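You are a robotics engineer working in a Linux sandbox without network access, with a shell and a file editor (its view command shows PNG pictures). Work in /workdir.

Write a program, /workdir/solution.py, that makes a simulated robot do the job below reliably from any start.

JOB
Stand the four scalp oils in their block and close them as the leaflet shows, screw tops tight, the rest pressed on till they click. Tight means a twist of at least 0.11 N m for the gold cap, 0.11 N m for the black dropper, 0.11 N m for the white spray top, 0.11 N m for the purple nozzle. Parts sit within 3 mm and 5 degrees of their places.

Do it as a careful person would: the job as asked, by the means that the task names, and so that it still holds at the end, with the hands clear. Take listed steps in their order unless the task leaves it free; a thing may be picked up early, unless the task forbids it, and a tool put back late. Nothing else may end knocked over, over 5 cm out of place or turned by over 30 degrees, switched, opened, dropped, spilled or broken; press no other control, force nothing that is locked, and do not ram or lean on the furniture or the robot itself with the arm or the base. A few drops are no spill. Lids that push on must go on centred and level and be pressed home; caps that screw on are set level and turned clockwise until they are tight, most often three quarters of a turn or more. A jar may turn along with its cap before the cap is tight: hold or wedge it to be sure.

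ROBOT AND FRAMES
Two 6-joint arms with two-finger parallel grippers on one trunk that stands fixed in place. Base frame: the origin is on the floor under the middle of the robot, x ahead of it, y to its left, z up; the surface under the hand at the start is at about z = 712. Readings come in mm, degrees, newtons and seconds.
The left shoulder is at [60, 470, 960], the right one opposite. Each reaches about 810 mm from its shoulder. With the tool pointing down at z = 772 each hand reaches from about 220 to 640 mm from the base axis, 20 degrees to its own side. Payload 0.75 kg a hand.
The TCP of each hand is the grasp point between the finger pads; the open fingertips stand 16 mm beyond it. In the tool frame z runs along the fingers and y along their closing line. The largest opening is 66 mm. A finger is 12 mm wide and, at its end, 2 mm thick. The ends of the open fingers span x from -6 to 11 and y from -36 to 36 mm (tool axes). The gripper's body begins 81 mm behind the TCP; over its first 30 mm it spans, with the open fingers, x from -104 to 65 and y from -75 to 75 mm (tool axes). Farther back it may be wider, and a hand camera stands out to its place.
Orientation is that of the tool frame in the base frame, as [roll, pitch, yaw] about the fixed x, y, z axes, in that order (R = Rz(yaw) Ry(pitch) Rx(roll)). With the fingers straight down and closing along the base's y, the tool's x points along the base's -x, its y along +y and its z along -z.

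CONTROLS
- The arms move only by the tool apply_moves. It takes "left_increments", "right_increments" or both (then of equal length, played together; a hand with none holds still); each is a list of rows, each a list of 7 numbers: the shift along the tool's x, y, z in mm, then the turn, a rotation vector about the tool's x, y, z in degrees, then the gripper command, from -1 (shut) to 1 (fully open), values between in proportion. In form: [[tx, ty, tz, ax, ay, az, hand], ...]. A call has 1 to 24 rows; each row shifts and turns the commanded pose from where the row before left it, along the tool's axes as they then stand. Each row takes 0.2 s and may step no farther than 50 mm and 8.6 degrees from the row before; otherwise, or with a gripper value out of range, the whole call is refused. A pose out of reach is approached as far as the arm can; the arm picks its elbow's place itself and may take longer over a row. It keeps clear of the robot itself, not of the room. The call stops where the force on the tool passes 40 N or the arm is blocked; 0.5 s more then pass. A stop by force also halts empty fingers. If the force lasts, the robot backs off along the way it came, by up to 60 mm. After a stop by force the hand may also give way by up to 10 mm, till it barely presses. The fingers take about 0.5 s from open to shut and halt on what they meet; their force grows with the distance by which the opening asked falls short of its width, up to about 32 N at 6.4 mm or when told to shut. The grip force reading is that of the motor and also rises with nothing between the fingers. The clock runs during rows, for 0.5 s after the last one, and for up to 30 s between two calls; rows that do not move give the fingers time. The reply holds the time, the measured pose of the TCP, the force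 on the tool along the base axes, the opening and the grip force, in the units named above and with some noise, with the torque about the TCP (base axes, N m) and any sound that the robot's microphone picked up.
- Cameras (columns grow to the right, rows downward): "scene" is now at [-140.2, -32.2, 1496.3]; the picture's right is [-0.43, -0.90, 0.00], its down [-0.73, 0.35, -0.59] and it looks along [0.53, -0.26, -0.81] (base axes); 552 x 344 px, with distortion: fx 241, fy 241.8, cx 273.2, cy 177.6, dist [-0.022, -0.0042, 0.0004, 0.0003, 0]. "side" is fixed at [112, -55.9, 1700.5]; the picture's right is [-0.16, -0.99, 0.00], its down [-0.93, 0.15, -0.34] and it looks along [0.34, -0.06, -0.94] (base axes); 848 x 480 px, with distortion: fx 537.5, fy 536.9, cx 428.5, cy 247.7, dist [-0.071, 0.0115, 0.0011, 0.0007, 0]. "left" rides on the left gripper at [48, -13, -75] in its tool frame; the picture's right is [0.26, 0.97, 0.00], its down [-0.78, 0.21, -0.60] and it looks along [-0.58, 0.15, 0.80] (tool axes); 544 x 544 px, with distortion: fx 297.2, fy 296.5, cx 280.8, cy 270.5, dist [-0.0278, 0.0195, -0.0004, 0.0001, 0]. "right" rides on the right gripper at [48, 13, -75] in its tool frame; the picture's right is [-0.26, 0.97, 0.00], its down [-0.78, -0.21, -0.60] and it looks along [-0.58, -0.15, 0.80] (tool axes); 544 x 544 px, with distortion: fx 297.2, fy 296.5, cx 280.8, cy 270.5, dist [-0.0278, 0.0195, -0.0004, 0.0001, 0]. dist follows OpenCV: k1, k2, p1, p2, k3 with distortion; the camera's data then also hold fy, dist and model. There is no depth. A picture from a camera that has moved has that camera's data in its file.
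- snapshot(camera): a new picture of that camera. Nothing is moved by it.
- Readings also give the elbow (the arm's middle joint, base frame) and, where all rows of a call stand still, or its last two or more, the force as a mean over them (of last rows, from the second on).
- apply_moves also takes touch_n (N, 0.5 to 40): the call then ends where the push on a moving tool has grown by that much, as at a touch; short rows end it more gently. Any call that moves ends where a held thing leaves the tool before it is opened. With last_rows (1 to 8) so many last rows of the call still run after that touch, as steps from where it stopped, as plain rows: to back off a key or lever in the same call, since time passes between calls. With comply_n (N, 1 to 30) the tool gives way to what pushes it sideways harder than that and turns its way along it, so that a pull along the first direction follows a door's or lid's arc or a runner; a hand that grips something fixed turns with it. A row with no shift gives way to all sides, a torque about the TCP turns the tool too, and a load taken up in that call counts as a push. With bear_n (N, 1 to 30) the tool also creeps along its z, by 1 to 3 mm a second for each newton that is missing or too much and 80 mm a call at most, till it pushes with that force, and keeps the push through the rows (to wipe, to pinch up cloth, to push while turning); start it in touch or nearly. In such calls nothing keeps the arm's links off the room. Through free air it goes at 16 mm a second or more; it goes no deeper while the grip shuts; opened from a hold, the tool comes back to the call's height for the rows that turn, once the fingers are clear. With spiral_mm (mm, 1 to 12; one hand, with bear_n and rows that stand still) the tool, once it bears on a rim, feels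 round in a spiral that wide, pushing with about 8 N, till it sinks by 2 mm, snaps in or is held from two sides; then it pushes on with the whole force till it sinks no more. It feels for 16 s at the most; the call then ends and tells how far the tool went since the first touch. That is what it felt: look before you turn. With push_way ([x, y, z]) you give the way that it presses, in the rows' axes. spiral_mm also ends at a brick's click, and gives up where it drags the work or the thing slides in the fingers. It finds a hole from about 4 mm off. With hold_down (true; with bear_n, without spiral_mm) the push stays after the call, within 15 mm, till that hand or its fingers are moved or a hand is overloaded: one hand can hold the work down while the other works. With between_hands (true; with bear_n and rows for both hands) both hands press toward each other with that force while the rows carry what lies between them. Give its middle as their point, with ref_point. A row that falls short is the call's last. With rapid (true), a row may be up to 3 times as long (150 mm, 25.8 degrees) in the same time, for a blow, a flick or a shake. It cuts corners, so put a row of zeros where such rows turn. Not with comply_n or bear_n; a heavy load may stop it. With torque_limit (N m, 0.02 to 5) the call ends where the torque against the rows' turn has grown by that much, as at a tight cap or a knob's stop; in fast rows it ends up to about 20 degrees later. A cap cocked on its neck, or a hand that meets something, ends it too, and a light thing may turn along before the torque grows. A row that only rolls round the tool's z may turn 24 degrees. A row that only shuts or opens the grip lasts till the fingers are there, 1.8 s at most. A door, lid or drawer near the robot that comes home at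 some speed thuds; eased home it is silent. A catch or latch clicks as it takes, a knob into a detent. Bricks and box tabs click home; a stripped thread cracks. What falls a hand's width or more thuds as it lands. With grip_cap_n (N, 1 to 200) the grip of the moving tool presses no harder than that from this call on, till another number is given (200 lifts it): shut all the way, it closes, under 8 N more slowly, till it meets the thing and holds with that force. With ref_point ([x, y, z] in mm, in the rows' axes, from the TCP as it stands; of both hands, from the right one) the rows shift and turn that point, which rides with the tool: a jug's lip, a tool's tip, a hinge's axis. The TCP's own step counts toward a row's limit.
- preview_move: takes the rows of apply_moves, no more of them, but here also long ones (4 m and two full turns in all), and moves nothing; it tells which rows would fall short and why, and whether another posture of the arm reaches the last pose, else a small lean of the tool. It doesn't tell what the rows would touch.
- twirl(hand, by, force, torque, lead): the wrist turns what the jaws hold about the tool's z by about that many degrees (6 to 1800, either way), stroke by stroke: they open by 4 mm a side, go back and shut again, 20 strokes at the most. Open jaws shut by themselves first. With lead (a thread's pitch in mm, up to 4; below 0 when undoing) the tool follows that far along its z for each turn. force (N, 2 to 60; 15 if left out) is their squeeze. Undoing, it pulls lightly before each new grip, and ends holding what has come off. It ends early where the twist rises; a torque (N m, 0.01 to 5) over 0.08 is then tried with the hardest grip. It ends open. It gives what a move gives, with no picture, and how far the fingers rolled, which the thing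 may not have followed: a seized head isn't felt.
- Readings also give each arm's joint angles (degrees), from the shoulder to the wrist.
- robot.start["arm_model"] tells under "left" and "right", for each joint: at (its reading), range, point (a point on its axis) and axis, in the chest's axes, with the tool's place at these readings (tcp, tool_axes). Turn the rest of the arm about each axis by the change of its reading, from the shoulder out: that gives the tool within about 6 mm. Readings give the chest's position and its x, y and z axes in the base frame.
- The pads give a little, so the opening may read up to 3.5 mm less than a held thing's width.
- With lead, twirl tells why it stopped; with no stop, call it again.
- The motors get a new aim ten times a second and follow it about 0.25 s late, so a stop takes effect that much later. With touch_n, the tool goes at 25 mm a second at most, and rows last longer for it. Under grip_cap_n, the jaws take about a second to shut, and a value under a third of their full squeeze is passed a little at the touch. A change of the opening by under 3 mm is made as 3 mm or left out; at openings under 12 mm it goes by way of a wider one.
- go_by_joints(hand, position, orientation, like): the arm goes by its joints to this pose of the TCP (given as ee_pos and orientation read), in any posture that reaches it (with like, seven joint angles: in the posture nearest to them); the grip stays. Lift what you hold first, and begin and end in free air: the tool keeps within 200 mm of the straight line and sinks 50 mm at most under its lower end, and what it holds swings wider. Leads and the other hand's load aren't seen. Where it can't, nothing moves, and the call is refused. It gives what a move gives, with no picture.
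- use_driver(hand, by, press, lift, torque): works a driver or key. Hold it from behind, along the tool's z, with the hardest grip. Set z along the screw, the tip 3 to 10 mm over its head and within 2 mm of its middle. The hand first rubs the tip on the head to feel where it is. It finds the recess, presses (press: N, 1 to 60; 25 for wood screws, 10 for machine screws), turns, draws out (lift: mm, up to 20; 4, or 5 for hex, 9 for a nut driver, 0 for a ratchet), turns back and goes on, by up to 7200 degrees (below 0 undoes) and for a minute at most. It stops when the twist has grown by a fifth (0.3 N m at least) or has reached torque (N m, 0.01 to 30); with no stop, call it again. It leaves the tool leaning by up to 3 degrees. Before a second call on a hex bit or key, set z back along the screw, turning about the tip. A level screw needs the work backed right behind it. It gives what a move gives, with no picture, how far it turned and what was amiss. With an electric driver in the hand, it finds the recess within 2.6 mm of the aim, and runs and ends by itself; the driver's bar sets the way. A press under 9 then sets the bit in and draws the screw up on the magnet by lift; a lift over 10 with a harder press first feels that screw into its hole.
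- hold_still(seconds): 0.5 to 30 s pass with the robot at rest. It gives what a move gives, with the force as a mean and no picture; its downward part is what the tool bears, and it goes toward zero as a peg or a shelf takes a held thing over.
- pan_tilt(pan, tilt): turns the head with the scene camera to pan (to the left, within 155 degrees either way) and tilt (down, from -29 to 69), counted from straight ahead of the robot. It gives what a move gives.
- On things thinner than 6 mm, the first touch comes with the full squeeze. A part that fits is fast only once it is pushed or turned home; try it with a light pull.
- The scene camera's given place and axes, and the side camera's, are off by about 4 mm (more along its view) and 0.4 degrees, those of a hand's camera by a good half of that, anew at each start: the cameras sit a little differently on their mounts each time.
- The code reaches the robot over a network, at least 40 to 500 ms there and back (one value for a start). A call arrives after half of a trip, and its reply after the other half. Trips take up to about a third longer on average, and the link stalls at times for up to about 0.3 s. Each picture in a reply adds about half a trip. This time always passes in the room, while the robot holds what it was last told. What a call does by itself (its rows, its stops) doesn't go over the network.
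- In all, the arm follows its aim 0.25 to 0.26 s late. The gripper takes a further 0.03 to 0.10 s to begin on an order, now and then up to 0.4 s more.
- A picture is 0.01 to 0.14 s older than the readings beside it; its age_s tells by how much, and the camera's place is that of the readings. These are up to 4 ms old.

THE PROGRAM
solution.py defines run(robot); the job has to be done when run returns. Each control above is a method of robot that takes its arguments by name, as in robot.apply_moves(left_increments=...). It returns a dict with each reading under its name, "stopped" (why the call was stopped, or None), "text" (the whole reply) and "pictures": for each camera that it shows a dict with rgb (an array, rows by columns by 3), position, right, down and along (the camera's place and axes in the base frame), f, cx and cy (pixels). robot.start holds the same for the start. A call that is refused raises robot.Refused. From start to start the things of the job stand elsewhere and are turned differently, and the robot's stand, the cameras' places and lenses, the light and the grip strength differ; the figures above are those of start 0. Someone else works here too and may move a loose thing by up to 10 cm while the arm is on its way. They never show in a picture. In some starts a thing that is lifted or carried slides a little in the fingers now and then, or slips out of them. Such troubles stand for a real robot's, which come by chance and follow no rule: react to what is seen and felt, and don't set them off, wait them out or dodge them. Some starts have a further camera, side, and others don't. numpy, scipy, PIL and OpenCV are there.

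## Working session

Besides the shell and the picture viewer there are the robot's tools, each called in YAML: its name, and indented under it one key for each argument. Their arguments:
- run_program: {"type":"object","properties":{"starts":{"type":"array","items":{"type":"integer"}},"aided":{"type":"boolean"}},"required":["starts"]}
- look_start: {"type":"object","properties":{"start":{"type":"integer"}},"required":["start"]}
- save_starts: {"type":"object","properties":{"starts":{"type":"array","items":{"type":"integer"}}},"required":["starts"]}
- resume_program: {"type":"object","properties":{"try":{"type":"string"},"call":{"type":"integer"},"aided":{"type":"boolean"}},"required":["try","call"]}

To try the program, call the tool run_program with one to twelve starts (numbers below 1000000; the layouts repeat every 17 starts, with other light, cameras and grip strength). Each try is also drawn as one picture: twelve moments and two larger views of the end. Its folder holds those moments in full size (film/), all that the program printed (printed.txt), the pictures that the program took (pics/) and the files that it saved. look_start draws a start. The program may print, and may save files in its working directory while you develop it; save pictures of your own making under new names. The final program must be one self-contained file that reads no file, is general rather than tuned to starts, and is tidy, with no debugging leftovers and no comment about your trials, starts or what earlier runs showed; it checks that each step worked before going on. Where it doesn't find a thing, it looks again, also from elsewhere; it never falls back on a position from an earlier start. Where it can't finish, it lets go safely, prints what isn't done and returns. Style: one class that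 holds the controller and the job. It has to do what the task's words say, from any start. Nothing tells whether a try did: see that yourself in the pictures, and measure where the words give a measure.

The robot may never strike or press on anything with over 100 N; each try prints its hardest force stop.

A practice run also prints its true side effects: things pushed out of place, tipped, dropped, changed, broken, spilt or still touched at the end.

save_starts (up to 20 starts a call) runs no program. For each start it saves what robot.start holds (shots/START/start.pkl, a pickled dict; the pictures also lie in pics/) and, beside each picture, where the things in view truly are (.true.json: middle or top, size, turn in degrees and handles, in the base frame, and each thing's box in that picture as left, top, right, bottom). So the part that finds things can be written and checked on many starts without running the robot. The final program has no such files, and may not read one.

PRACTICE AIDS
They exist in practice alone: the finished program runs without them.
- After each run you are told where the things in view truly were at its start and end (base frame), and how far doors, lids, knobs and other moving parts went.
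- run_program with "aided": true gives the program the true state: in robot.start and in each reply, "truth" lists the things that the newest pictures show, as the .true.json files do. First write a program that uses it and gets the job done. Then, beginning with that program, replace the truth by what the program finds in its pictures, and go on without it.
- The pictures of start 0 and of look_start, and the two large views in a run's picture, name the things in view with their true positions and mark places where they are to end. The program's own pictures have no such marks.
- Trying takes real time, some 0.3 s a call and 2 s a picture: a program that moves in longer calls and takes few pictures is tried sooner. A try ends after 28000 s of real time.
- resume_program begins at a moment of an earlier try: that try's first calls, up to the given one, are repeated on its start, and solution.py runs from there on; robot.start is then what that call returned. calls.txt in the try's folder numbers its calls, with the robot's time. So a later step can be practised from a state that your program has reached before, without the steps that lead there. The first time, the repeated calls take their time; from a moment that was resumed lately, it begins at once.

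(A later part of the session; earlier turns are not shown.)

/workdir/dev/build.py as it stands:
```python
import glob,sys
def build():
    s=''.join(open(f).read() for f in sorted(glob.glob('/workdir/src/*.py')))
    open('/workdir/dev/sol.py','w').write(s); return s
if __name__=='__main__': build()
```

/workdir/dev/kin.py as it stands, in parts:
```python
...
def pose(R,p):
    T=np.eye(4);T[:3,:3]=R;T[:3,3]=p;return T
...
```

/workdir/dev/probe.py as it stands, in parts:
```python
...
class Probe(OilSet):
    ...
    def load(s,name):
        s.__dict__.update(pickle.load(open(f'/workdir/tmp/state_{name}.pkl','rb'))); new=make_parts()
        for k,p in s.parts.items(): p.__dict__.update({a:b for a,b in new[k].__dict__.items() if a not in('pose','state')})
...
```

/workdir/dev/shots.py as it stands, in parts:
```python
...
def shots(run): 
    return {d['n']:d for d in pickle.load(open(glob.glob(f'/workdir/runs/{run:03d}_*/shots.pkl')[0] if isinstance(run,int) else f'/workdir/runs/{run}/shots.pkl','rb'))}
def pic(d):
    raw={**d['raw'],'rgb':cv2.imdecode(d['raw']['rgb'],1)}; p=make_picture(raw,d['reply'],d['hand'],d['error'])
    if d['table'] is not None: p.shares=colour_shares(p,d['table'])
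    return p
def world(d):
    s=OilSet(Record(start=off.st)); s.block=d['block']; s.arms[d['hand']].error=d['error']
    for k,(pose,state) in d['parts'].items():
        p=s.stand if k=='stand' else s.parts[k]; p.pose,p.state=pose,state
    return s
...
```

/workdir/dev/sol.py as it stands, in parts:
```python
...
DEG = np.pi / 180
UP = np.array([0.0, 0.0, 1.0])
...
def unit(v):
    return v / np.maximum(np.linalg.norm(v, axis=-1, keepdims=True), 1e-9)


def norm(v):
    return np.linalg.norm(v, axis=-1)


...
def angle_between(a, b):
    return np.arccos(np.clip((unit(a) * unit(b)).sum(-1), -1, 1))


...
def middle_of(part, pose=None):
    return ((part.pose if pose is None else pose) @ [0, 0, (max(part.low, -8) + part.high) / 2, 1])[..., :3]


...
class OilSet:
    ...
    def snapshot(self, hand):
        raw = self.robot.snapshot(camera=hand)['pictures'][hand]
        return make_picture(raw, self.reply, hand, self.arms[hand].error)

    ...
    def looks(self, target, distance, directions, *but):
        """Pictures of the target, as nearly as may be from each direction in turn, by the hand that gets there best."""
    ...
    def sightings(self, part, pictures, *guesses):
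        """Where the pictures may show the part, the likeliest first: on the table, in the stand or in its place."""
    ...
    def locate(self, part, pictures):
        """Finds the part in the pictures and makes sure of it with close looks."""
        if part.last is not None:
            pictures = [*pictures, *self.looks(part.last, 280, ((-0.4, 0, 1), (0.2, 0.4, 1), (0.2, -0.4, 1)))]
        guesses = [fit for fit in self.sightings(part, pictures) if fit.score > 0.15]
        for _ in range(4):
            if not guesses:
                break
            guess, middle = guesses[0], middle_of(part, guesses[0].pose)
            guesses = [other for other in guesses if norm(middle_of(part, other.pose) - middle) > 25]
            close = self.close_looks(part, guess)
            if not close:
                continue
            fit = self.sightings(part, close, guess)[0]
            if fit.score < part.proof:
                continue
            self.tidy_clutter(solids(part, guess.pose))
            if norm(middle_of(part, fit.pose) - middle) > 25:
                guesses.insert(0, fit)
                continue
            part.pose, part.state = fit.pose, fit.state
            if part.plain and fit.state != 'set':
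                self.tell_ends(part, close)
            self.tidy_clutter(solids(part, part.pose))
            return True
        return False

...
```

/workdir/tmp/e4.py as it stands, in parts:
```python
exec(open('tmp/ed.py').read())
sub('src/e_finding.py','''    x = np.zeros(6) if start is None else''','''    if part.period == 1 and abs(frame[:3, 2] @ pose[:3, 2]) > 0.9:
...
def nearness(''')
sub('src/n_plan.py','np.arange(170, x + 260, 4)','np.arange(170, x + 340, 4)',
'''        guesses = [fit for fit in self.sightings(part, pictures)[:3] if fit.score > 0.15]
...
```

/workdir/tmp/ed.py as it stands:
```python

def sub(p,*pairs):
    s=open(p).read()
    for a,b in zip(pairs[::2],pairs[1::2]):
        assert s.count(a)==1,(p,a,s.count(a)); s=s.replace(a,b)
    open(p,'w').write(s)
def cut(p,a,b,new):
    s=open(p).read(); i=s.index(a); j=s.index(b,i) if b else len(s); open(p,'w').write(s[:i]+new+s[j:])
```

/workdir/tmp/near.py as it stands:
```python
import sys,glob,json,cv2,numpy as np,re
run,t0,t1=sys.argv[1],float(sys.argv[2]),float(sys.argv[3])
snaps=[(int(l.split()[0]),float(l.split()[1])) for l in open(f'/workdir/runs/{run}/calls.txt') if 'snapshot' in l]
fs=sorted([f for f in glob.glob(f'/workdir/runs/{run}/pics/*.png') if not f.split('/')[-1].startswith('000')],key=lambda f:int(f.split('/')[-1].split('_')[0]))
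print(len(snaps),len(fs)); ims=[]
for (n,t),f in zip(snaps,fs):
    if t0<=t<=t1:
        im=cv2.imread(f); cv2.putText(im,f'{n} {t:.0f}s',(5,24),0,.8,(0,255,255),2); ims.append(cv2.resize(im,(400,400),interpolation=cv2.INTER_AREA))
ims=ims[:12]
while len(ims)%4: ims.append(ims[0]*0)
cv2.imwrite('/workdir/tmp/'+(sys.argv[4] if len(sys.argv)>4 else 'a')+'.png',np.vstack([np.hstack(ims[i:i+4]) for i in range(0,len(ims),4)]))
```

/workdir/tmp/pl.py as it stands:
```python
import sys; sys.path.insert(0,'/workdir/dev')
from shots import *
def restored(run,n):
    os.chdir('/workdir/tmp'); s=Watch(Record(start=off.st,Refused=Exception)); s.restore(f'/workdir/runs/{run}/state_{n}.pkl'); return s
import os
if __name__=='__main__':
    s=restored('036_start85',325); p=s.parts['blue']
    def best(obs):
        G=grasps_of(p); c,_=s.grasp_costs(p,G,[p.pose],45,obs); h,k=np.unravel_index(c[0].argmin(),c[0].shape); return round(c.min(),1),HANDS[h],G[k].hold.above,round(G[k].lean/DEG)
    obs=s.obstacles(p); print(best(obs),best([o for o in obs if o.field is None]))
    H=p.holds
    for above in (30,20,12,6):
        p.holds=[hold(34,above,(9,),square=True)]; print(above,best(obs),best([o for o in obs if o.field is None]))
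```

View /workdir/tmp/a.png

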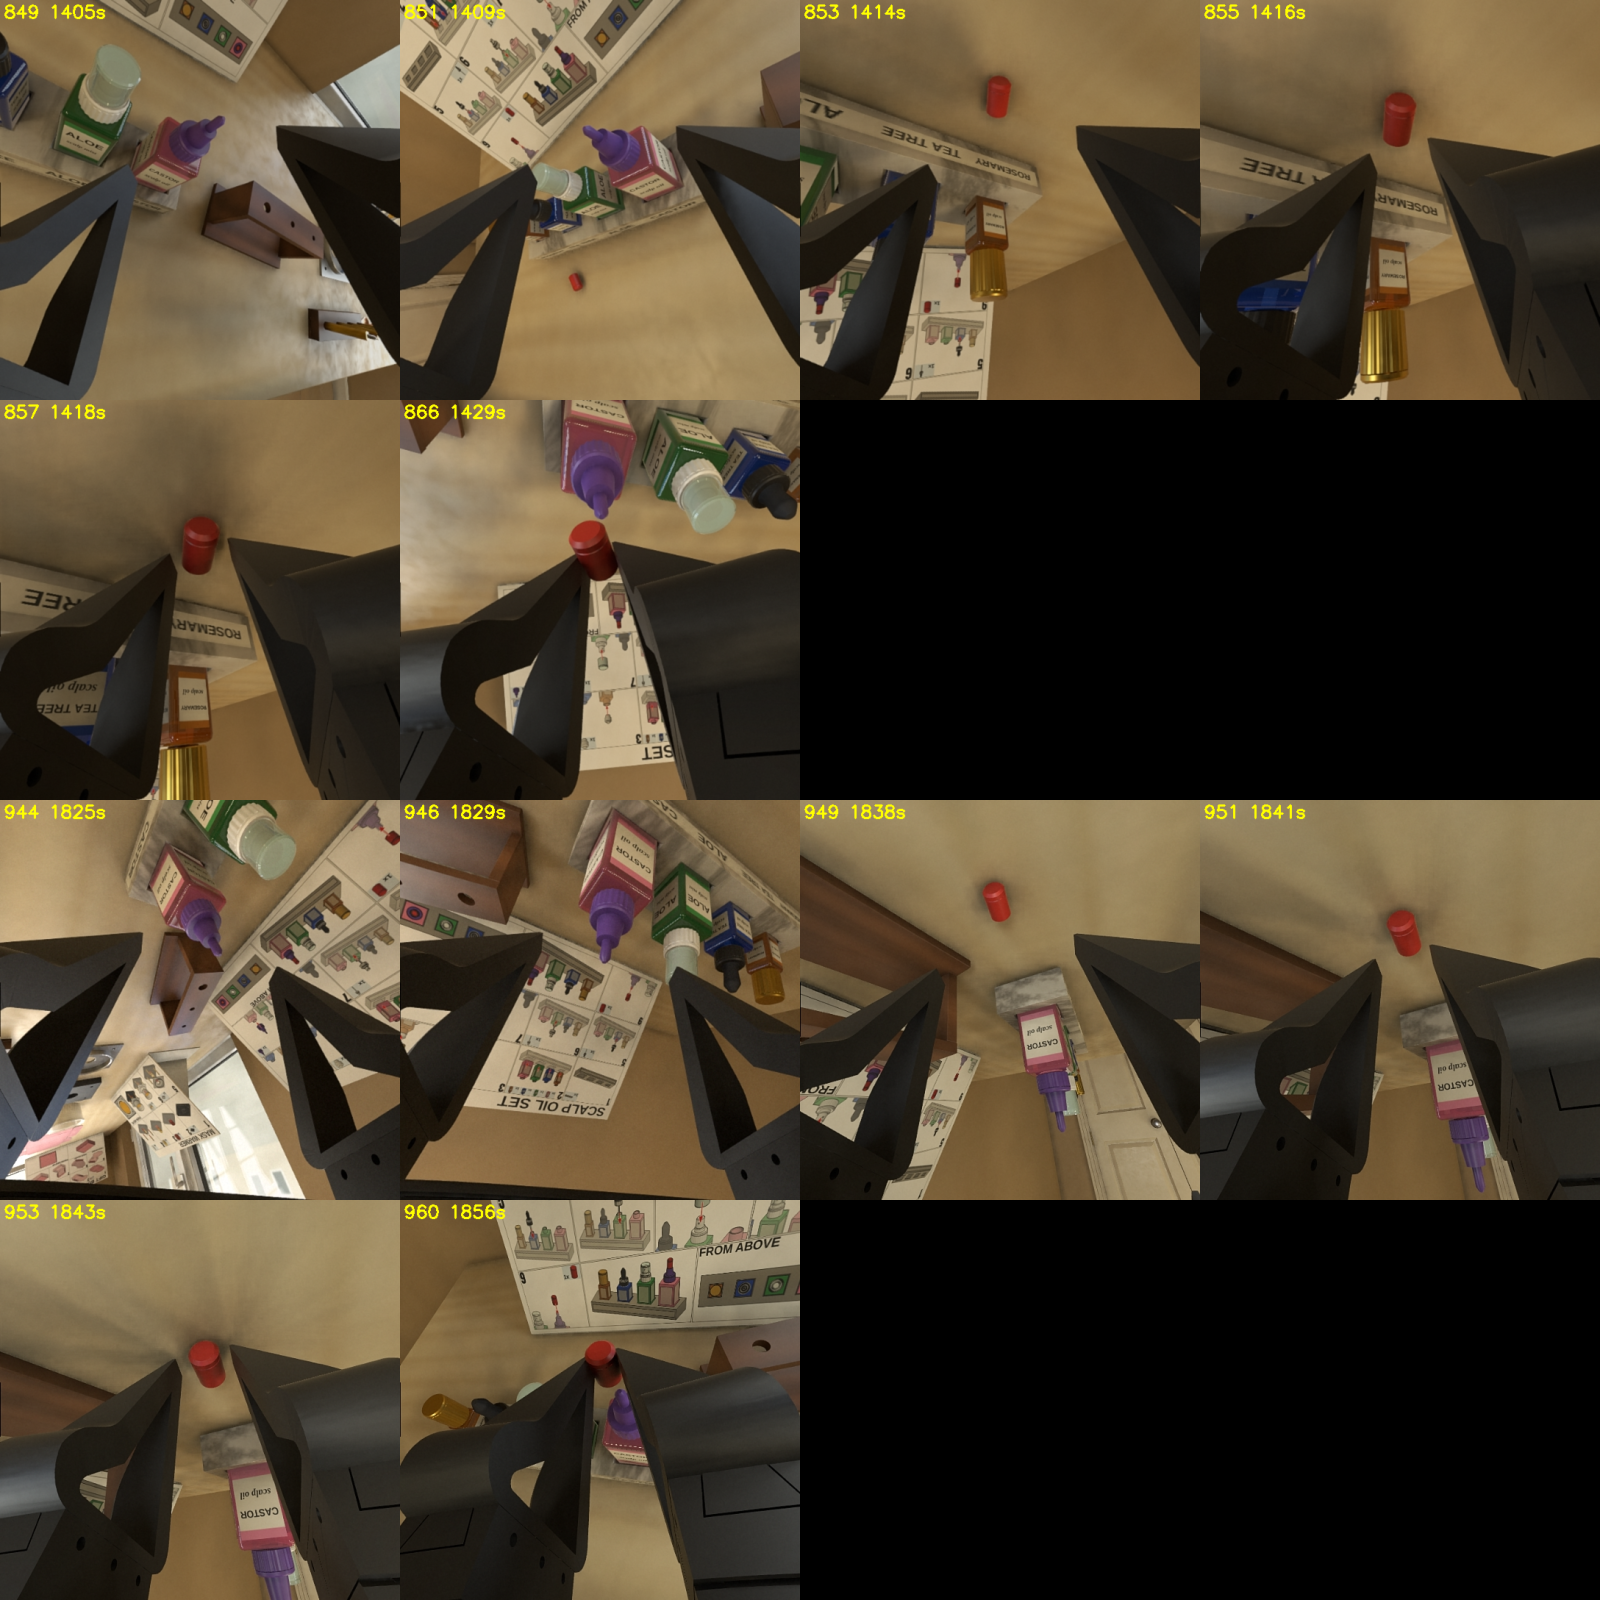

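```bash
cd /workdir && cat src/e_finding.py
```

```text
# ---------------------------------------------------------------- finding parts in pictures

# Log colours beside the table's (brightness, red over green, green over blue): how common, mean, Cholesky factor.
COLOURS = {
    'table': (30, (0.00, 0.00, 0.01), (0.22, -0.02, 0.02, -0.03, 0.03, 0.04)),
    'white': (8, (0.07, -0.06, -0.13), (0.28, -0.01, 0.02, -0.02, 0.03, 0.04)),
    'black': (4, (-1.25, -0.06, -0.19), (0.34, -0.05, 0.06, -0.05, 0.04, 0.08)),
    'wood': (3, (-0.58, 0.15, -0.07), (0.26, -0.06, 0.06, -0.11, 0.08, 0.08)),
    'brown': (1.5, (-0.77, 0.33, 0.44), (0.30, -0.04, 0.06, -0.08, 0.14, 0.13)),
    'blue': (1, (-0.75, -0.22, -0.73), (0.30, 0.00, 0.13, 0.05, 0.12, 0.10)),
    'green': (1, (-0.79, -0.51, 0.31), (0.30, 0.02, 0.16, -0.07, -0.05, 0.08)),
    'pink': (1, (-0.37, 0.43, -0.31), (0.28, -0.06, 0.08, -0.02, -0.05, 0.07)),
    'gold': (1.5, (-0.45, 0.16, 0.69), (0.40, -0.09, 0.05, -0.21, 0.08, 0.17)),
    'cover': (1, (0.10, -0.18, -0.12), (0.25, -0.03, 0.03, -0.04, 0.02, 0.04)),
    'tip': (1, (-0.52, 0.81, -0.11), (0.32, -0.10, 0.12, -0.06, 0.02, 0.09)),
    'nozzle': (1, (-0.49, 0.17, -0.76), (0.40, -0.04, 0.06, 0.02, -0.04, 0.10)),
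}


def colour_shares(picture, table):
    """For each colour, how likely each pixel is to show it."""
    logs = np.log(cv2.GaussianBlur(picture.rgb, (0, 0), 0.6) + np.float32(10)) - np.log(table + 10).astype(np.float32)
    tones = logs.reshape(-1, 3) @ np.float32([[1 / 3, 1, 0], [1 / 3, -1, 1], [1 / 3, 0, -1]])
    odds = {}
    for name, (weight, mean, factor) in COLOURS.items():
        root = np.zeros((3, 3), np.float32)
        root[np.tril_indices(3)] = factor
        off = (tones - np.float32(mean)) @ inverse(root).T
        odds[name] = weight / np.prod(np.diag(root)) / (1 + np.einsum('ij,ij->i', off, off) / 7) ** 5
    total = sum(odds.values()) / 255
    return {name: (odd / total).astype(np.uint8).reshape(picture.clear.shape) for name, odd in odds.items()}


def likeness(picture, part):
    """How much each pixel looks like the part, from 0 to 1."""
    return sum(picture.shares[name] * np.float32(weight / 255) for name, weight in part.colours.items())


def hidden(points, eye, obstacles):
    """Which points the obstacles hide from the eye."""
    obstacles = [thing for thing in obstacles if thing.field is None]
    if not obstacles:
        return np.zeros(len(points), bool)
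    into, half = np.array([o.into for o in obstacles]), np.array([o.half - 0.5 for o in obstacles])[:, None]
    start = apply(into, points + unit(eye - points) * 2)
    way = apply(into, eye[None]) - start + 1e-9
    ends = np.array([(-half - start) / way, (half - start) / way])
    return (np.maximum(ends.min(0).max(-1), 0) < np.minimum(ends.max(0).min(-1), 1)).any(0)


def outline(picture, part, pose, obstacles):
    """Points on the part's silhouette, in its own frame, with their pixels and normals and which are in sight."""
    mask, rows = np.zeros(picture.clear.shape, np.uint8), []
    for solid in part.shown:
        if solid.dark and (inverse(pose) @ picture.camera)[2, 3] < -20:
            continue
        pixels = project(picture, apply(pose, solid.points))
        fill_hull(mask, pixels, 255)
        ring = cv2.convexHull(pixels.astype(np.float32), returnPoints=False)[:, 0]
        ring = np.r_[ring, ring[0]]
        sides = np.diff(pixels[ring], axis=0)
        run = np.cumsum(np.r_[0, norm(sides) + 1e-6])
        marks = np.interp(np.arange(0.5, run[-1], max(2.0, run[-1] / 110)), run, np.arange(len(run)))
        k, share = marks.astype(int), (marks % 1)[:, None]
        rows.append(np.c_[solid.points[ring[k]] * (1 - share) + solid.points[ring[k + 1]] * share,
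                          unit(vector(sides[k, 1], -sides[k, 0])), np.full(len(k), solid.dark)])
    points, normals, dark = np.split(np.concatenate(rows), [3, 5], axis=1)
    pixels = project(picture, apply(pose, points))
    kept = (sample(mask, pixels + normals * 2.2) < 60) != dark[:, 0]
    points, pixels, normals = points[kept], pixels[kept], (normals * (1 - 2 * dark))[kept]
    if part.marks is not None:
        marks, camera = part.marks, inverse(pose) @ picture.camera
        front = (unit(camera[:3, 3] - marks.points) * marks.faces).sum(1) > 0.12
        more = edge_normals(picture, camera, marks.points[front], marks.tangents[front], marks.outward[front])
        points, pixels, normals = np.r_[points, marks.points[front]], np.r_[pixels, more[0]], np.r_[normals, more[1]]
    clear = np.pad(np.ones(np.subtract(mask.shape, 6), np.float32), 3) if part.state == 'held' else picture.clear
    seen = (sample(clear, pixels) > 0.99) & ~hidden(apply(pose, points), picture.camera[:3, 3], obstacles)
    return Record(points=points[seen], pixels=pixels[seen], normals=normals[seen], share=seen.mean() if len(seen) else 0)


def match_outline(picture, like, edges, reach, doubt=0.0):
    """Moves the silhouette's points to where the part's colour ends in a sharp edge; weights tell how clearly.

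    With doubt in the colours, a sharp edge of any colour counts for that much."""
    inside, offsets = cross_lines(like, edges.pixels, edges.normals, reach + 3)
    values, _ = cross_lines(picture.lab, edges.pixels, edges.normals, reach + 3)
    sums = np.cumsum(inside, 1)
    step = (sums[:, 5:-7] - sums[:, :-12] - sums[:, 11:-1] + sums[:, 6:-6]) / 5
    step = np.maximum(np.maximum(step, doubt * (0.3 + step)), 0)
    slope, offsets = norm((values[:, 7:-5] - values[:, 5:-7]) * [1, 1.5, 1.5]), offsets[6:-6]
    rough, _ = strongest(step * np.sqrt(slope), offsets)
    nearby = np.abs(offsets - rough[:, None]) < 1.3
    k = np.clip((slope * nearby).argmax(1), 1, len(offsets) - 2)
    before, peak, after = (slope[np.arange(len(k)), k + d] for d in (-1, 0, 1))
    offset = offsets[k] + 0.5 * np.clip(0.5 * (before - after) / np.minimum(before - 2 * peak + after, -1e-6), -1, 1)
    edges.pixels = edges.pixels + edges.normals * offset[:, None]
    edges.weights = np.clip(np.maximum((step * nearby).max(1) * 3 - 0.3, doubt), 0, 1) * np.clip(peak / 3, 0, 1)


def fit_part(pictures, part, pose, spread, obstacles, frame=None, reaches=(9, 5, 3, 2), doubt=0.0, start=None, slack=0.4):
    """Fits the part's silhouette to the pictures. The pose may give by spread along and about the frame's axes.

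    Gives the pose, how well the visible silhouette fits (about 1 at best), and how many whole ones were visible.
    Views of a held part are all from one side, so together they count for less."""
    frame, held = shift(middle_of(part, pose)) if frame is None else frame, part.state == 'held'
    if part.period == 1 and abs(frame[:3, 2] @ pose[:3, 2]) > 0.9:
        spread = [*spread[:5], 0.2 * DEG]  # a round part's turn about its axis can't be seen
    x = np.zeros(6) if start is None else step_of(inverse(frame) @ start @ inverse(pose) @ frame)
    local, likes = inverse(frame) @ pose, [likeness(picture, part) for picture in pictures]
    for reach in reaches:
        views = [(p, like, outline(p, part, frame @ pose_of(x) @ local, obstacles)) for p, like in zip(pictures, likes)]
        views = [view for view in views if len(view[2].points) > 5]
        if not views:
            return Record(pose=pose, support=0.0, sight=0.0)
        for view in views:
            match_outline(*view, reach, doubt)
        weights = np.concatenate([edges.weights for _, _, edges in views])

        def residuals(x):
            back = inverse(frame @ pose_of(x) @ local)
            return np.concatenate([misses(picture, back @ picture.camera, edges) for picture, _, edges in views])

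        trust = weights * min(15 * len(views) ** (0.5 if held else 1) / (weights.sum() + 1), 0.3)
        x = solve(residuals, x, [1, 1, 1, DEG, DEG, DEG], np.multiply(spread, (reach / 2) ** 1.5), reach / 5, 4, trust, slack)
    support = np.mean(weights * (np.abs(residuals(x)) < 1.2)) / part.contrast
    return Record(pose=frame @ pose_of(x) @ local, support=support, sight=sum(edges.share for _, _, edges in views))


def colour_support(pictures, likes, points, obstacles=()):
    """For each point, how much it looks like the part in the pictures that show it."""
    flat, total, count = points.reshape(-1, 3), 0, 0
    for picture, like in zip(pictures, likes):
        column, row = np.clip(project(picture, flat), 0, np.subtract(like.shape[::-1], 1)).round().astype(int).T
        seen = picture.clear[row, column] * ~hidden(flat, picture.camera[:3, 3], obstacles)
        total, count = total + like[row, column] * seen, count + seen
    return ((total + 0.1) / (count + 0.5)).reshape(points.shape[:-1])


def best_views(pictures, point, obstacles, count):
    """The pictures that show the point best, from as unlike directions as can be."""
    ring = point + vector(*grid((-14, 14), (-14, 14)), 0)
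    eyes = np.array([picture.camera[:3, 3] for picture in pictures]) - point
    worth = np.array([np.mean(sample(p.clear, project(p, ring)) * ~hidden(ring, p.camera[:3, 3], obstacles)) ** 2
                      for p in pictures]) / norm(eyes)
    chosen = []
    while len(chosen) < count and worth.max() > 2e-4:
        chosen.append(worth.argmax())
        worth *= np.clip(angle_between(eyes, eyes[chosen[-1]]) / (30 * DEG), 0.3, 1)
        worth[chosen[-1]] = 0
    return [pictures[k] for k in chosen]


# How far a part may be from where it is thought to be.
SPREAD = {'standing': (12, 12, 0.5, 0.2 * DEG, 0.2 * DEG, 15 * DEG),
          'lying': (12, 12, 0.5, 0.2 * DEG, 0.2 * DEG, 15 * DEG),
          'racked': (2, 2, 0.5, 0.3 * DEG, 0.3 * DEG, 1 * DEG),
          'set': (0.6, 0.6, 0.3, 0.3 * DEG, 0.3 * DEG, 1.5 * DEG),
          'held': (0.7, 0.2, 0.7, 0.4 * DEG, 0.8 * DEG, 0.4 * DEG),
          'slid': (1.5, 0.2, 1.5, 0.4 * DEG, 5 * DEG, 0.4 * DEG)}


def fit_held(views, load, pose, spread, start):
    """Fits a held part, in the tool frame; a bottle held by its neck may have turned about its axis."""
    spread, frame = np.array(SPREAD[spread]), PADS
    if load.hold.spins:
        neck = apply(pose, UP[None] * (load.part.high - 6))[0]
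        spread[5], frame = 4 * DEG, shift(neck) @ turn('y', np.arctan2(pose[0, 2], pose[2, 2]))
    return fit_part(views, load.part, pose, spread, [], frame, (7, 4, 2), 0.5, start, slack=0)


def without(picture, things):
    """The picture with the things in front of the camera masked out."""
    mask = np.ones(picture.clear.shape, np.uint8)
    for thing in things:
        if thing.field is None:
            corners = apply(inverse(thing.into), vector(*grid(*[(-1, 1)] * 3)) * (thing.half + 1))
            if apply(inverse(picture.camera), corners)[:, 2].min() > 20 and corners[:, 2].max() > TABLE + 2:
                fill_hull(mask, project(picture, corners), 0)
    return Record(**{**vars(picture), 'clear': picture.clear * mask})


def resting_poses(part, state, x=0.0, y=0.0):
    yaws = np.arange(0, part.period if state == 'standing' else 360, 10) * DEG
    return (standing_pose if state == 'standing' else lying_pose)(part, x, y, yaws)


def swung(part, pose, angle):
    """The lying part turned on the table, about its bulkiest piece."""
    middle = apply(pose, max(part.pieces, key=lambda solid: solid.size.prod()).middle[None])[0]
    return shift(middle) @ turn('z', angle) @ shift(-middle) @ pose


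def nearness(part, points):
    """A weight from 0.4 to 1 for places on the table: a lost part is likeliest near where it was last."""
    return 1.0 if part.last is None else 0.4 + 0.6 * np.exp(-ramp(norm((points - part.last)[..., :2]) - 100, 120))


def search(pictures, part, spots, obstacles):
    """Looks for the part resting on the table, at a grid of spots; gives all fits.

    Patches of its colour that are much wider than the part count for little."""
    likes, fits = [likeness(picture, part) for picture in pictures], []
    open_views = [without(picture, obstacles) for picture in pictures]
    disc = cv2.getStructuringElement(cv2.MORPH_ELLIPSE, (2 * int(part.stride) + 3,) * 2)
    swings = np.arange(0, 180 if part.plain else 360, 60 if part.high - part.low < 35 else 180)[1:] * DEG
    for state in part.rests:
        core = apply(resting_poses(part, state), part.core).mean((0, 1)) * UP
        support = cv2.GaussianBlur(colour_support(open_views, likes, spots + core), (0, 0), 0.8)
        support = (support - 0.6 * cv2.morphologyEx(support, cv2.MORPH_OPEN, disc)) * nearness(part, spots)
        for _ in range(6):
            if support.max() < 0.18:
                break
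            spot = spots.reshape(-1, 3)[support.argmax()]
            support[norm(spots - spot) < max(30, 4 * part.stride)] = 0
            views = best_views(pictures, spot + core, obstacles, 5)
            if not views:
                continue
            near = [likeness(picture, part) for picture in views]
            for step in np.maximum(part.stride * np.array([1.3, 0.6, 0.2]), 1.5):
                moves = spot + vector(*grid(*[np.arange(-3, 4) * step] * 2), 0)
                poses = shift(moves)[:, None] @ resting_poses(part, state)
                fill = colour_support(views, near, apply(poses, part.skin)).mean(-1)
                best = np.unravel_index(fill.argmax(), fill.shape)
                spot = moves[best[0]]
            found = [fit_part(views, part, poses[best], SPREAD[state], obstacles)]
            if state == 'lying':
                found += [fit_part(views, part, swung(part, found[0].pose, angle), SPREAD[state], obstacles)
                          for angle in swings]
            fits += [Record(**vars(fit), state=state) for fit in found]
    return fits


def upright_evidence(picture, part, pose, obstacles):
    """From -1 to 1: how surely the picture shows that a plain cap's mouth is at the end that the pose says.

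    The mouth is a dark hole in a lighter rim; that of a clear cap lets more of the table's tint through."""
    radius, eye = part.pieces[0].radius, picture.camera[:3, 3]
    facing = unit(eye - middle_of(part, pose)) @ pose[:3, 2]
    rings = np.r_[CIRCLE * radius * (0.6 if part.clear else 0.25), CIRCLE * (radius - 1.4)]
    points = apply(pose, rings + UP * (part.high if facing > 0 else part.low))
    pixels, distance = project(picture, points), norm(eye - points[0])
    if sample(picture.clear, pixels).min() < 0.5 or hidden(points, eye, obstacles).any():
        return 0.0
    if part.clear:
        tint = np.log(sample(cv2.GaussianBlur(np.float32(picture.rgb), (0, 0), 1), pixels) + 10) @ [-1, 1, 0]
        hollow = 9 * np.sort(tint[12:] - tint[:12])[-3]
    else:
        nudges = vector(*grid(*[np.arange(-1.5, 1.6, 0.5)] * 2)) * picture.focus / distance
        red = sample(np.float32(picture.rgb[..., 0]), pixels + nudges[:, None]) + 10
        hollow = np.log(np.percentile(red[:, 12:], 20, axis=1) / red[:, :12].mean(1)).max()
    return np.sign(facing) * np.clip((0.25 - hollow) / 0.15, -1, 1) * np.clip(abs(facing) * 4 - 1.2, 0, 1)


def fit_pocket(pictures, block, pocket, obstacles):
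    """The block's pose as the pictures show it, most exact at the given pocket."""
    frame, x = block @ shift(0, pocket, 0), np.zeros(6)
    start = inverse(frame) @ block
    for reach in (8, 4, 2):
        pose, views = frame @ pose_of(x) @ start, []
        for picture in pictures:
            edges = find_edges(picture, inverse(pose) @ picture.camera, BLOCK_EDGES, reach)
            seen = ~hidden(apply(pose, edges.points + 2 * UP), picture.camera[:3, 3], obstacles)
            views.append((picture, Record(points=edges.points[seen], pixels=edges.pixels[seen], normals=edges.normals[seen])))
        if sum(len(edges.points) for _, edges in views) < 25:
            return block
        trust = 0.1 / (1 + ramp(np.abs(np.concatenate([e.points[:, 1] for _, e in views]) - pocket), 40) ** 2)
        x = solve(lambda x: np.concatenate([misses(p, inverse(frame @ pose_of(x) @ start) @ p.camera, e) for p, e in views]),
                  x, [1, 1, 1, DEG, DEG, DEG], [1, 1, 0.5, 0.1 * DEG, 0.1 * DEG, 0.3 * DEG], reach / 4, 3, trust)
    return frame @ pose_of(x) @ start


def surface_points(pictures):
    """Points on whatever has a pattern or an edge, by stereo from pictures taken a few centimetres apart."""
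    first, levels = pictures[0], np.linspace(1 / 1000, 1 / 110, 90)
    greys = [p.lab[..., 0] - cv2.GaussianBlur(p.lab[..., 0], (0, 0), 4) + 1e3 * (1 - p.clear) * (p is not first)
             for p in pictures]
    corners = np.float32([(0, 0), (500, 0), (0, 500), (500, 500)])

    def place(pixels, near):
        return apply(first.camera, vector(*((pixels - first.centre) / first.focus).T, 1) / near)

    def mismatch(picture, grey, near):
        warp = cv2.getPerspectiveTransform(corners, np.float32(project(picture, place(corners, near))))
        moved = cv2.warpPerspective(grey, warp, grey.shape[::-1], flags=cv2.INTER_LINEAR | cv2.WARP_INVERSE_MAP,
                                    borderValue=1e3)
        return cv2.blur(np.minimum(np.abs(moved - greys[0]), 99), (9, 9))[::4, ::4]

    costs = np.array([sum(mismatch(p, grey, near) for p, grey in zip(pictures[1:], greys[1:])) for near in levels])
    best = np.clip(costs.argmin(0), 1, len(costs) - 2)
    before, least, after, farther = (np.take_along_axis(costs, np.maximum(best + d, 0)[None], 0)[0] for d in (-1, 0, 1, -8))
    rival = np.where(np.abs(np.arange(len(costs))[:, None, None] - best) > 3, costs, np.inf).min(0)
    sure = (rival > 2 * least + 0.5) & (farther < 40) & (cv2.erode(first.clear, np.ones((9, 9)))[::4, ::4] > 0)
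    best = best + np.clip(0.5 * (before - after) / (np.maximum(before, after) - least + 1e-6), -0.5, 0.5)
    return place(np.argwhere(sure)[:, ::-1] * 4, np.interp(best[sure], np.arange(len(costs)), levels)[:, None])
```

```bash
cd /workdir/tmp && cat > t5.py <<'E'
from pl import *
import re
part_i=int(sys.argv[1]); out=[]
dirs=sorted(glob.glob('/workdir/runs/03[79]_*')+glob.glob('/workdir/runs/04[135]_*'))[part_i::2]
for d in dirs:
    try: S=pickle.load(open(d+'/shots.pkl','rb'))
    except Exception: continue
    for k in ('tip','gold','cover'):
        idx=[i for i,sh in enumerate(S) if sh['stage']=='locate '+k and sh['parts'][k][0] is None and KEY[k] in sh['seen']]
        if not idx: continue
        run=[idx[0]]
        for i in idx[1:]:
            if i-run[-1]<6: run.append(i)
        run=run[-2:]
        after=next(sh for sh in S[run[-1]:] if sh['parts'][k][0] is not None); pose,state=after['parts'][k]
        w=world(S[run[-1]]); p=w.parts[k]; pics=[pic(S[i]) for i in run]
        F=w.sightings(p,pics,Record(pose=pose,state=state)); m=middle_of(p,pose)
        best={st:max([f.score for f in F if f.state==st and norm(middle_of(p,f.pose)-m)<20],default=0) for st in ('standing','lying')}
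        other='standing' if state=='lying' else 'lying'
        eyes=[unit(q.camera[:3,3]-m) for q in pics]
        print(d[-12:],k,state,'%.2f vs %.2f'%(best[state],best[other]),'apart %.0f'%(angle_between(eyes[0],eyes[-1])/DEG),[(e.round(1)).tolist() for e in eyes],pose[:3,2].round(1),flush=True)
E
(OMP_NUM_THREADS=1 python3 t5.py 0 > o0.txt 2>&1 & OMP_NUM_THREADS=1 python3 t5.py 1 > o1.txt 2>&1; wait); cat o0.txt o1.txt | awk '{print $4-$6, $0}' | sort -g | head -14; cat o0.txt o1.txt | wc -l; cd ..; python3 tmp/near.py 048_start147 330 420 a
```

```text
0 /037_start91 cover standing 0.00 vs 0.00 apart 10 [[0.4, 0.8, 0.3], [0.3, 0.9, 0.2]] [0. 0. 1.]
0.03 /037_start96 tip lying 1.14 vs 1.11 apart 83 [[-0.7, -0.3, 0.7], [0.5, 0.2, 0.8]] [-0.9 -0.4  0. ]
0.14 /037_start93 tip lying 1.17 vs 1.03 apart 71 [[0.6, -0.1, 0.8], [-0.6, 0.1, 0.8]] [ 1.  -0.2  0. ]
0.15 /037_start91 tip lying 1.16 vs 1.01 apart 73 [[0.5, -0.2, 0.8], [-0.6, 0.2, 0.8]] [-0.9  0.3  0. ]
0.15 039_start102 tip lying 0.98 vs 0.83 apart 86 [[0.2, 0.6, 0.8], [-0.3, -0.6, 0.7]] [ 0.4  0.9 -0. ]
0.17 041_start119 tip lying 0.95 vs 0.78 apart 83 [[0.2, 0.5, 0.8], [-0.4, -0.7, 0.6]] [ 0.5  0.9 -0. ]
0.19 045_start130 tip lying 1.15 vs 0.96 apart 81 [[0.5, 0.3, 0.8], [-0.7, -0.2, 0.7]] [-0.9 -0.4  0. ]
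0.2 /037_start92 tip lying 0.85 vs 0.65 apart 61 [[-0.5, -0.1, 0.9], [0.5, 0.3, 0.8]] [-0.9 -0.3  0. ]
0.26 041_start119 cover standing 1.04 vs 0.78 apart 65 [[-0.2, 0.5, 0.8], [-0.1, -0.5, 0.8]] [-0.  0.  1.]
0.27 045_start136 cover standing 0.95 vs 0.68 apart 64 [[-0.2, 0.5, 0.8], [-0.1, -0.5, 0.8]] [-0. -0.  1.]
0.28 039_start102 cover standing 1.07 vs 0.79 apart 66 [[-0.2, 0.6, 0.8], [-0.1, -0.5, 0.8]] [-0. -0.  1.]
0.28 045_start132 gold lying 0.95 vs 0.67 apart 86 [[-0.4, -0.6, 0.7], [0.1, 0.6, 0.8]] [ 0.3  0.9 -0. ]
0.29 /039_start99 cover standing 0.99 vs 0.70 apart 59 [[-0.2, 0.5, 0.8], [-0.1, -0.4, 0.9]] [-0.  0.  1.]
0.29 041_start116 gold lying 0.88 vs 0.59 apart 87 [[0.1, 0.6, 0.8], [-0.3, -0.6, 0.7]] [0.3 1.  0. ]
102
254 254
```

View /workdir/tmp/a.png

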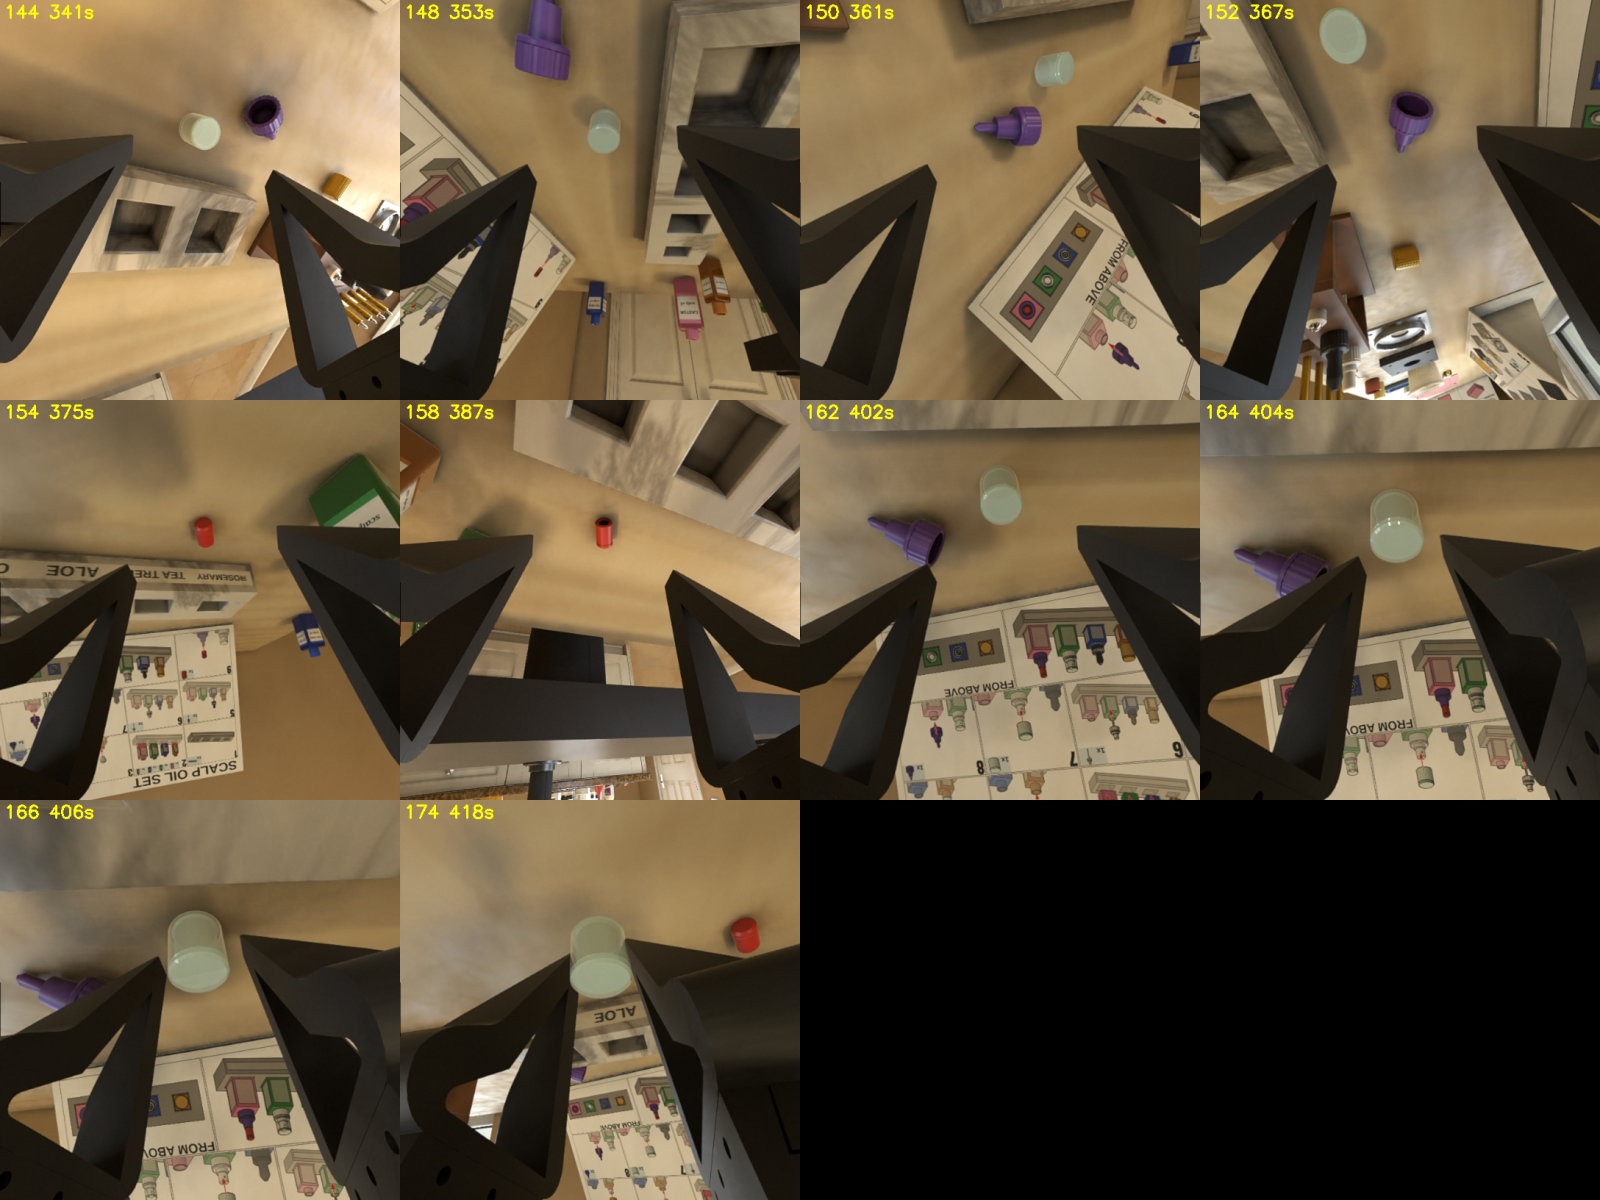

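```bash
cd /workdir && cat > tmp/e1.py <<'E'
exec(open('tmp/ed.py').read())
sub('src/n_plan.py','''            fit = self.sightings(part, close, guess)[0]
            if fit.score < part.proof:
                continue
''','''            fit, *rivals = self.sightings(part, close, guess)
            if fit.score < part.proof:
                continue
            if any(rival.state != fit.state and rival.score > fit.score - 0.3 for rival in rivals):
                close += self.looks(middle_of(part, fit.pose), 180, [UP], part)  # standing and lying differ most from above
                fit = self.sightings(part, close, guess)[0]
''')
E
python3 tmp/e1.py && python3 dev/build.py && awk 'length>125' dev/sol.py | wc -l; awk '{if(length>m)m=length}END{print m}' tmp/final_c.py; cat > solution.py <<'E'
import cv2, numpy as np
def run(robot):
    r=robot.start
    print({k:r[k] for k in r if k.startswith('right')}, r['stopped'], r['text'][:300])
    ims=[]
    for cam in ('right','scene'):
        p=robot.snapshot(camera=cam)['pictures'][cam]; im=p['rgb'][...,::-1]; ims.append(cv2.resize(im,None,fx=600/im.shape[0],fy=600/im.shape[0],interpolation=cv2.INTER_CUBIC))
    cv2.imwrite('view.png',np.hstack(ims))
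E
```

```text
5
130
```

resume_program:
  try: "048_start152"
  call: 378
  aided: true

```text
start 152: the program ran to its end; ended at 658 s after 2 calls; force stops 0; side effects: oils ball is still touched; picture: runs/049_start152/film.png
truly, at the start (base frame, mm): brown square bottle middle [506.0, 159.0, 752.0], turned -62.0 degrees; blue square bottle middle [521.0, 261.0, 752.0], turned -105.0 degrees; green square bottle middle [595.0, 65.0, 760.0], turned 117.0 degrees; pink square bottle middle [399.0, 86.0, 762.0], turned 144.0 degrees; roller ball plug middle [482.0, -230.0, 795.0], turned 10.0 degrees; gold cap middle [398.0, 4.0, 724.0], turned -78.0 degrees; black dropper middle [491.0, -285.0, 787.0], turned 10.0 degrees; white spray top middle [501.0, -339.0, 776.0], turned 10.0 degrees; clear spray cover middle [357.0, -167.0, 724.0], turned 123.0 degrees; purple nozzle middle [342.0, -64.0, 723.0], turned -30.0 degrees; red tip cap middle [620.0, -310.0, 719.0], turned 24.0 degrees; dropper stand middle [491.0, -285.0, 752.0], turned -80.0 degrees; brass leg middle [346.0, -500.0, 765.0], turned 0.0 degrees; marble bottle block middle [496.0, -10.0, 729.0], turned -90.0 degrees; brass leg middle [346.0, -550.0, 765.0], turned 0.0 degrees; brass leg middle [346.0, -600.0, 765.0], turned 0.0 degrees
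truly, at the end (base frame, mm): brown square bottle middle [496.0, 86.0, 760.0], turned -90.0 degrees; blue square bottle middle [497.0, 23.0, 760.0], turned -90.0 degrees; green square bottle middle [496.0, -40.0, 768.0], turned 90.0 degrees; pink square bottle middle [496.0, -106.0, 770.0], turned 180.0 degrees; roller ball plug middle [498.0, 89.0, 829.0], turned 69.0 degrees; gold cap middle [398.0, 4.0, 724.0], turned -78.0 degrees; black dropper middle [492.0, -284.0, 787.0], turned 9.0 degrees; white spray top middle [501.0, -339.0, 776.0], turned 9.0 degrees; clear spray cover middle [357.0, -167.0, 724.0], turned 123.0 degrees; purple nozzle middle [342.0, -64.0, 723.0], turned -30.0 degrees; red tip cap middle [620.0, -310.0, 719.0], turned 24.0 degrees; marble bottle block middle [496.0, -10.0, 729.0], turned -90.0 degrees; leaflet middle [778.0, -1.0, 845.0], turned -89.0 degrees; dropper stand middle [492.0, -284.0, 752.0], turned -81.0 degrees
{'right_ee_pos': [503.7, 78.7, 843.4], 'right_orientation': [175.5, 43.9, -146.8], 'right_ft_force': [5.5, 7.4, -2.5], 'right_torque': [0.09, -0.09, 0.04], 'right_finger_gap': 15.0, 'right_grip_force': 20.6, 'right_joint angles': [53.8, 56.7, 0.0, 50.4, -19.0, 31.2, 31.2], 'right_elbow': [227.2, -240.9, 1075.0], "right joints allow a turn about the tool's z of": [140.0, -200.0]} None time_s: 657.4
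left_ee_pos: [297.9, 483.6, 1028.4]
left_orientation: [-177.0, -0.1, -179.4]
left_ft_force: [0.3, 0.0, 0.8]
left_torque: [0.01, 0.02, -0.02]
left_finger_gap: 66.0
left_grip_force: 0.1
left_joint angles: [-5.7, -22.3, 0.0, 118.5, 3.0, 84.3, -5.5]
left_elbow: [2.0, 464.1, 1259.9]
right_e
```

```bash
cd /workdir; python3 dev/build.py; cp dev/sol.py solution.py; md5sum solution.py tmp/final_c.py; diff tmp/final_c.py solution.py; python3 -c "import ast;ast.parse(open('solution.py').read())"; ls
```

```text
5310923f6044cbb7d2c5552909aa8075  solution.py
fc9d52e4bfdc93be641e6fe239c5577a  tmp/final_c.py
1463c1463
<             fit = self.sightings(part, close, guess)[0]
---
>             fit, *rivals = self.sightings(part, close, guess)
1465a1466,1468
>             if any(rival.state != fit.state and rival.score > fit.score - 0.3 for rival in rivals):
>                 close += self.looks(middle_of(part, fit.pose), 180, [UP], part)  # standing and lying differ most from above
>                 fit = self.sightings(part, close, guess)[0]
dev
pics
runs
shots
solution.py
src
start0
tmp
```

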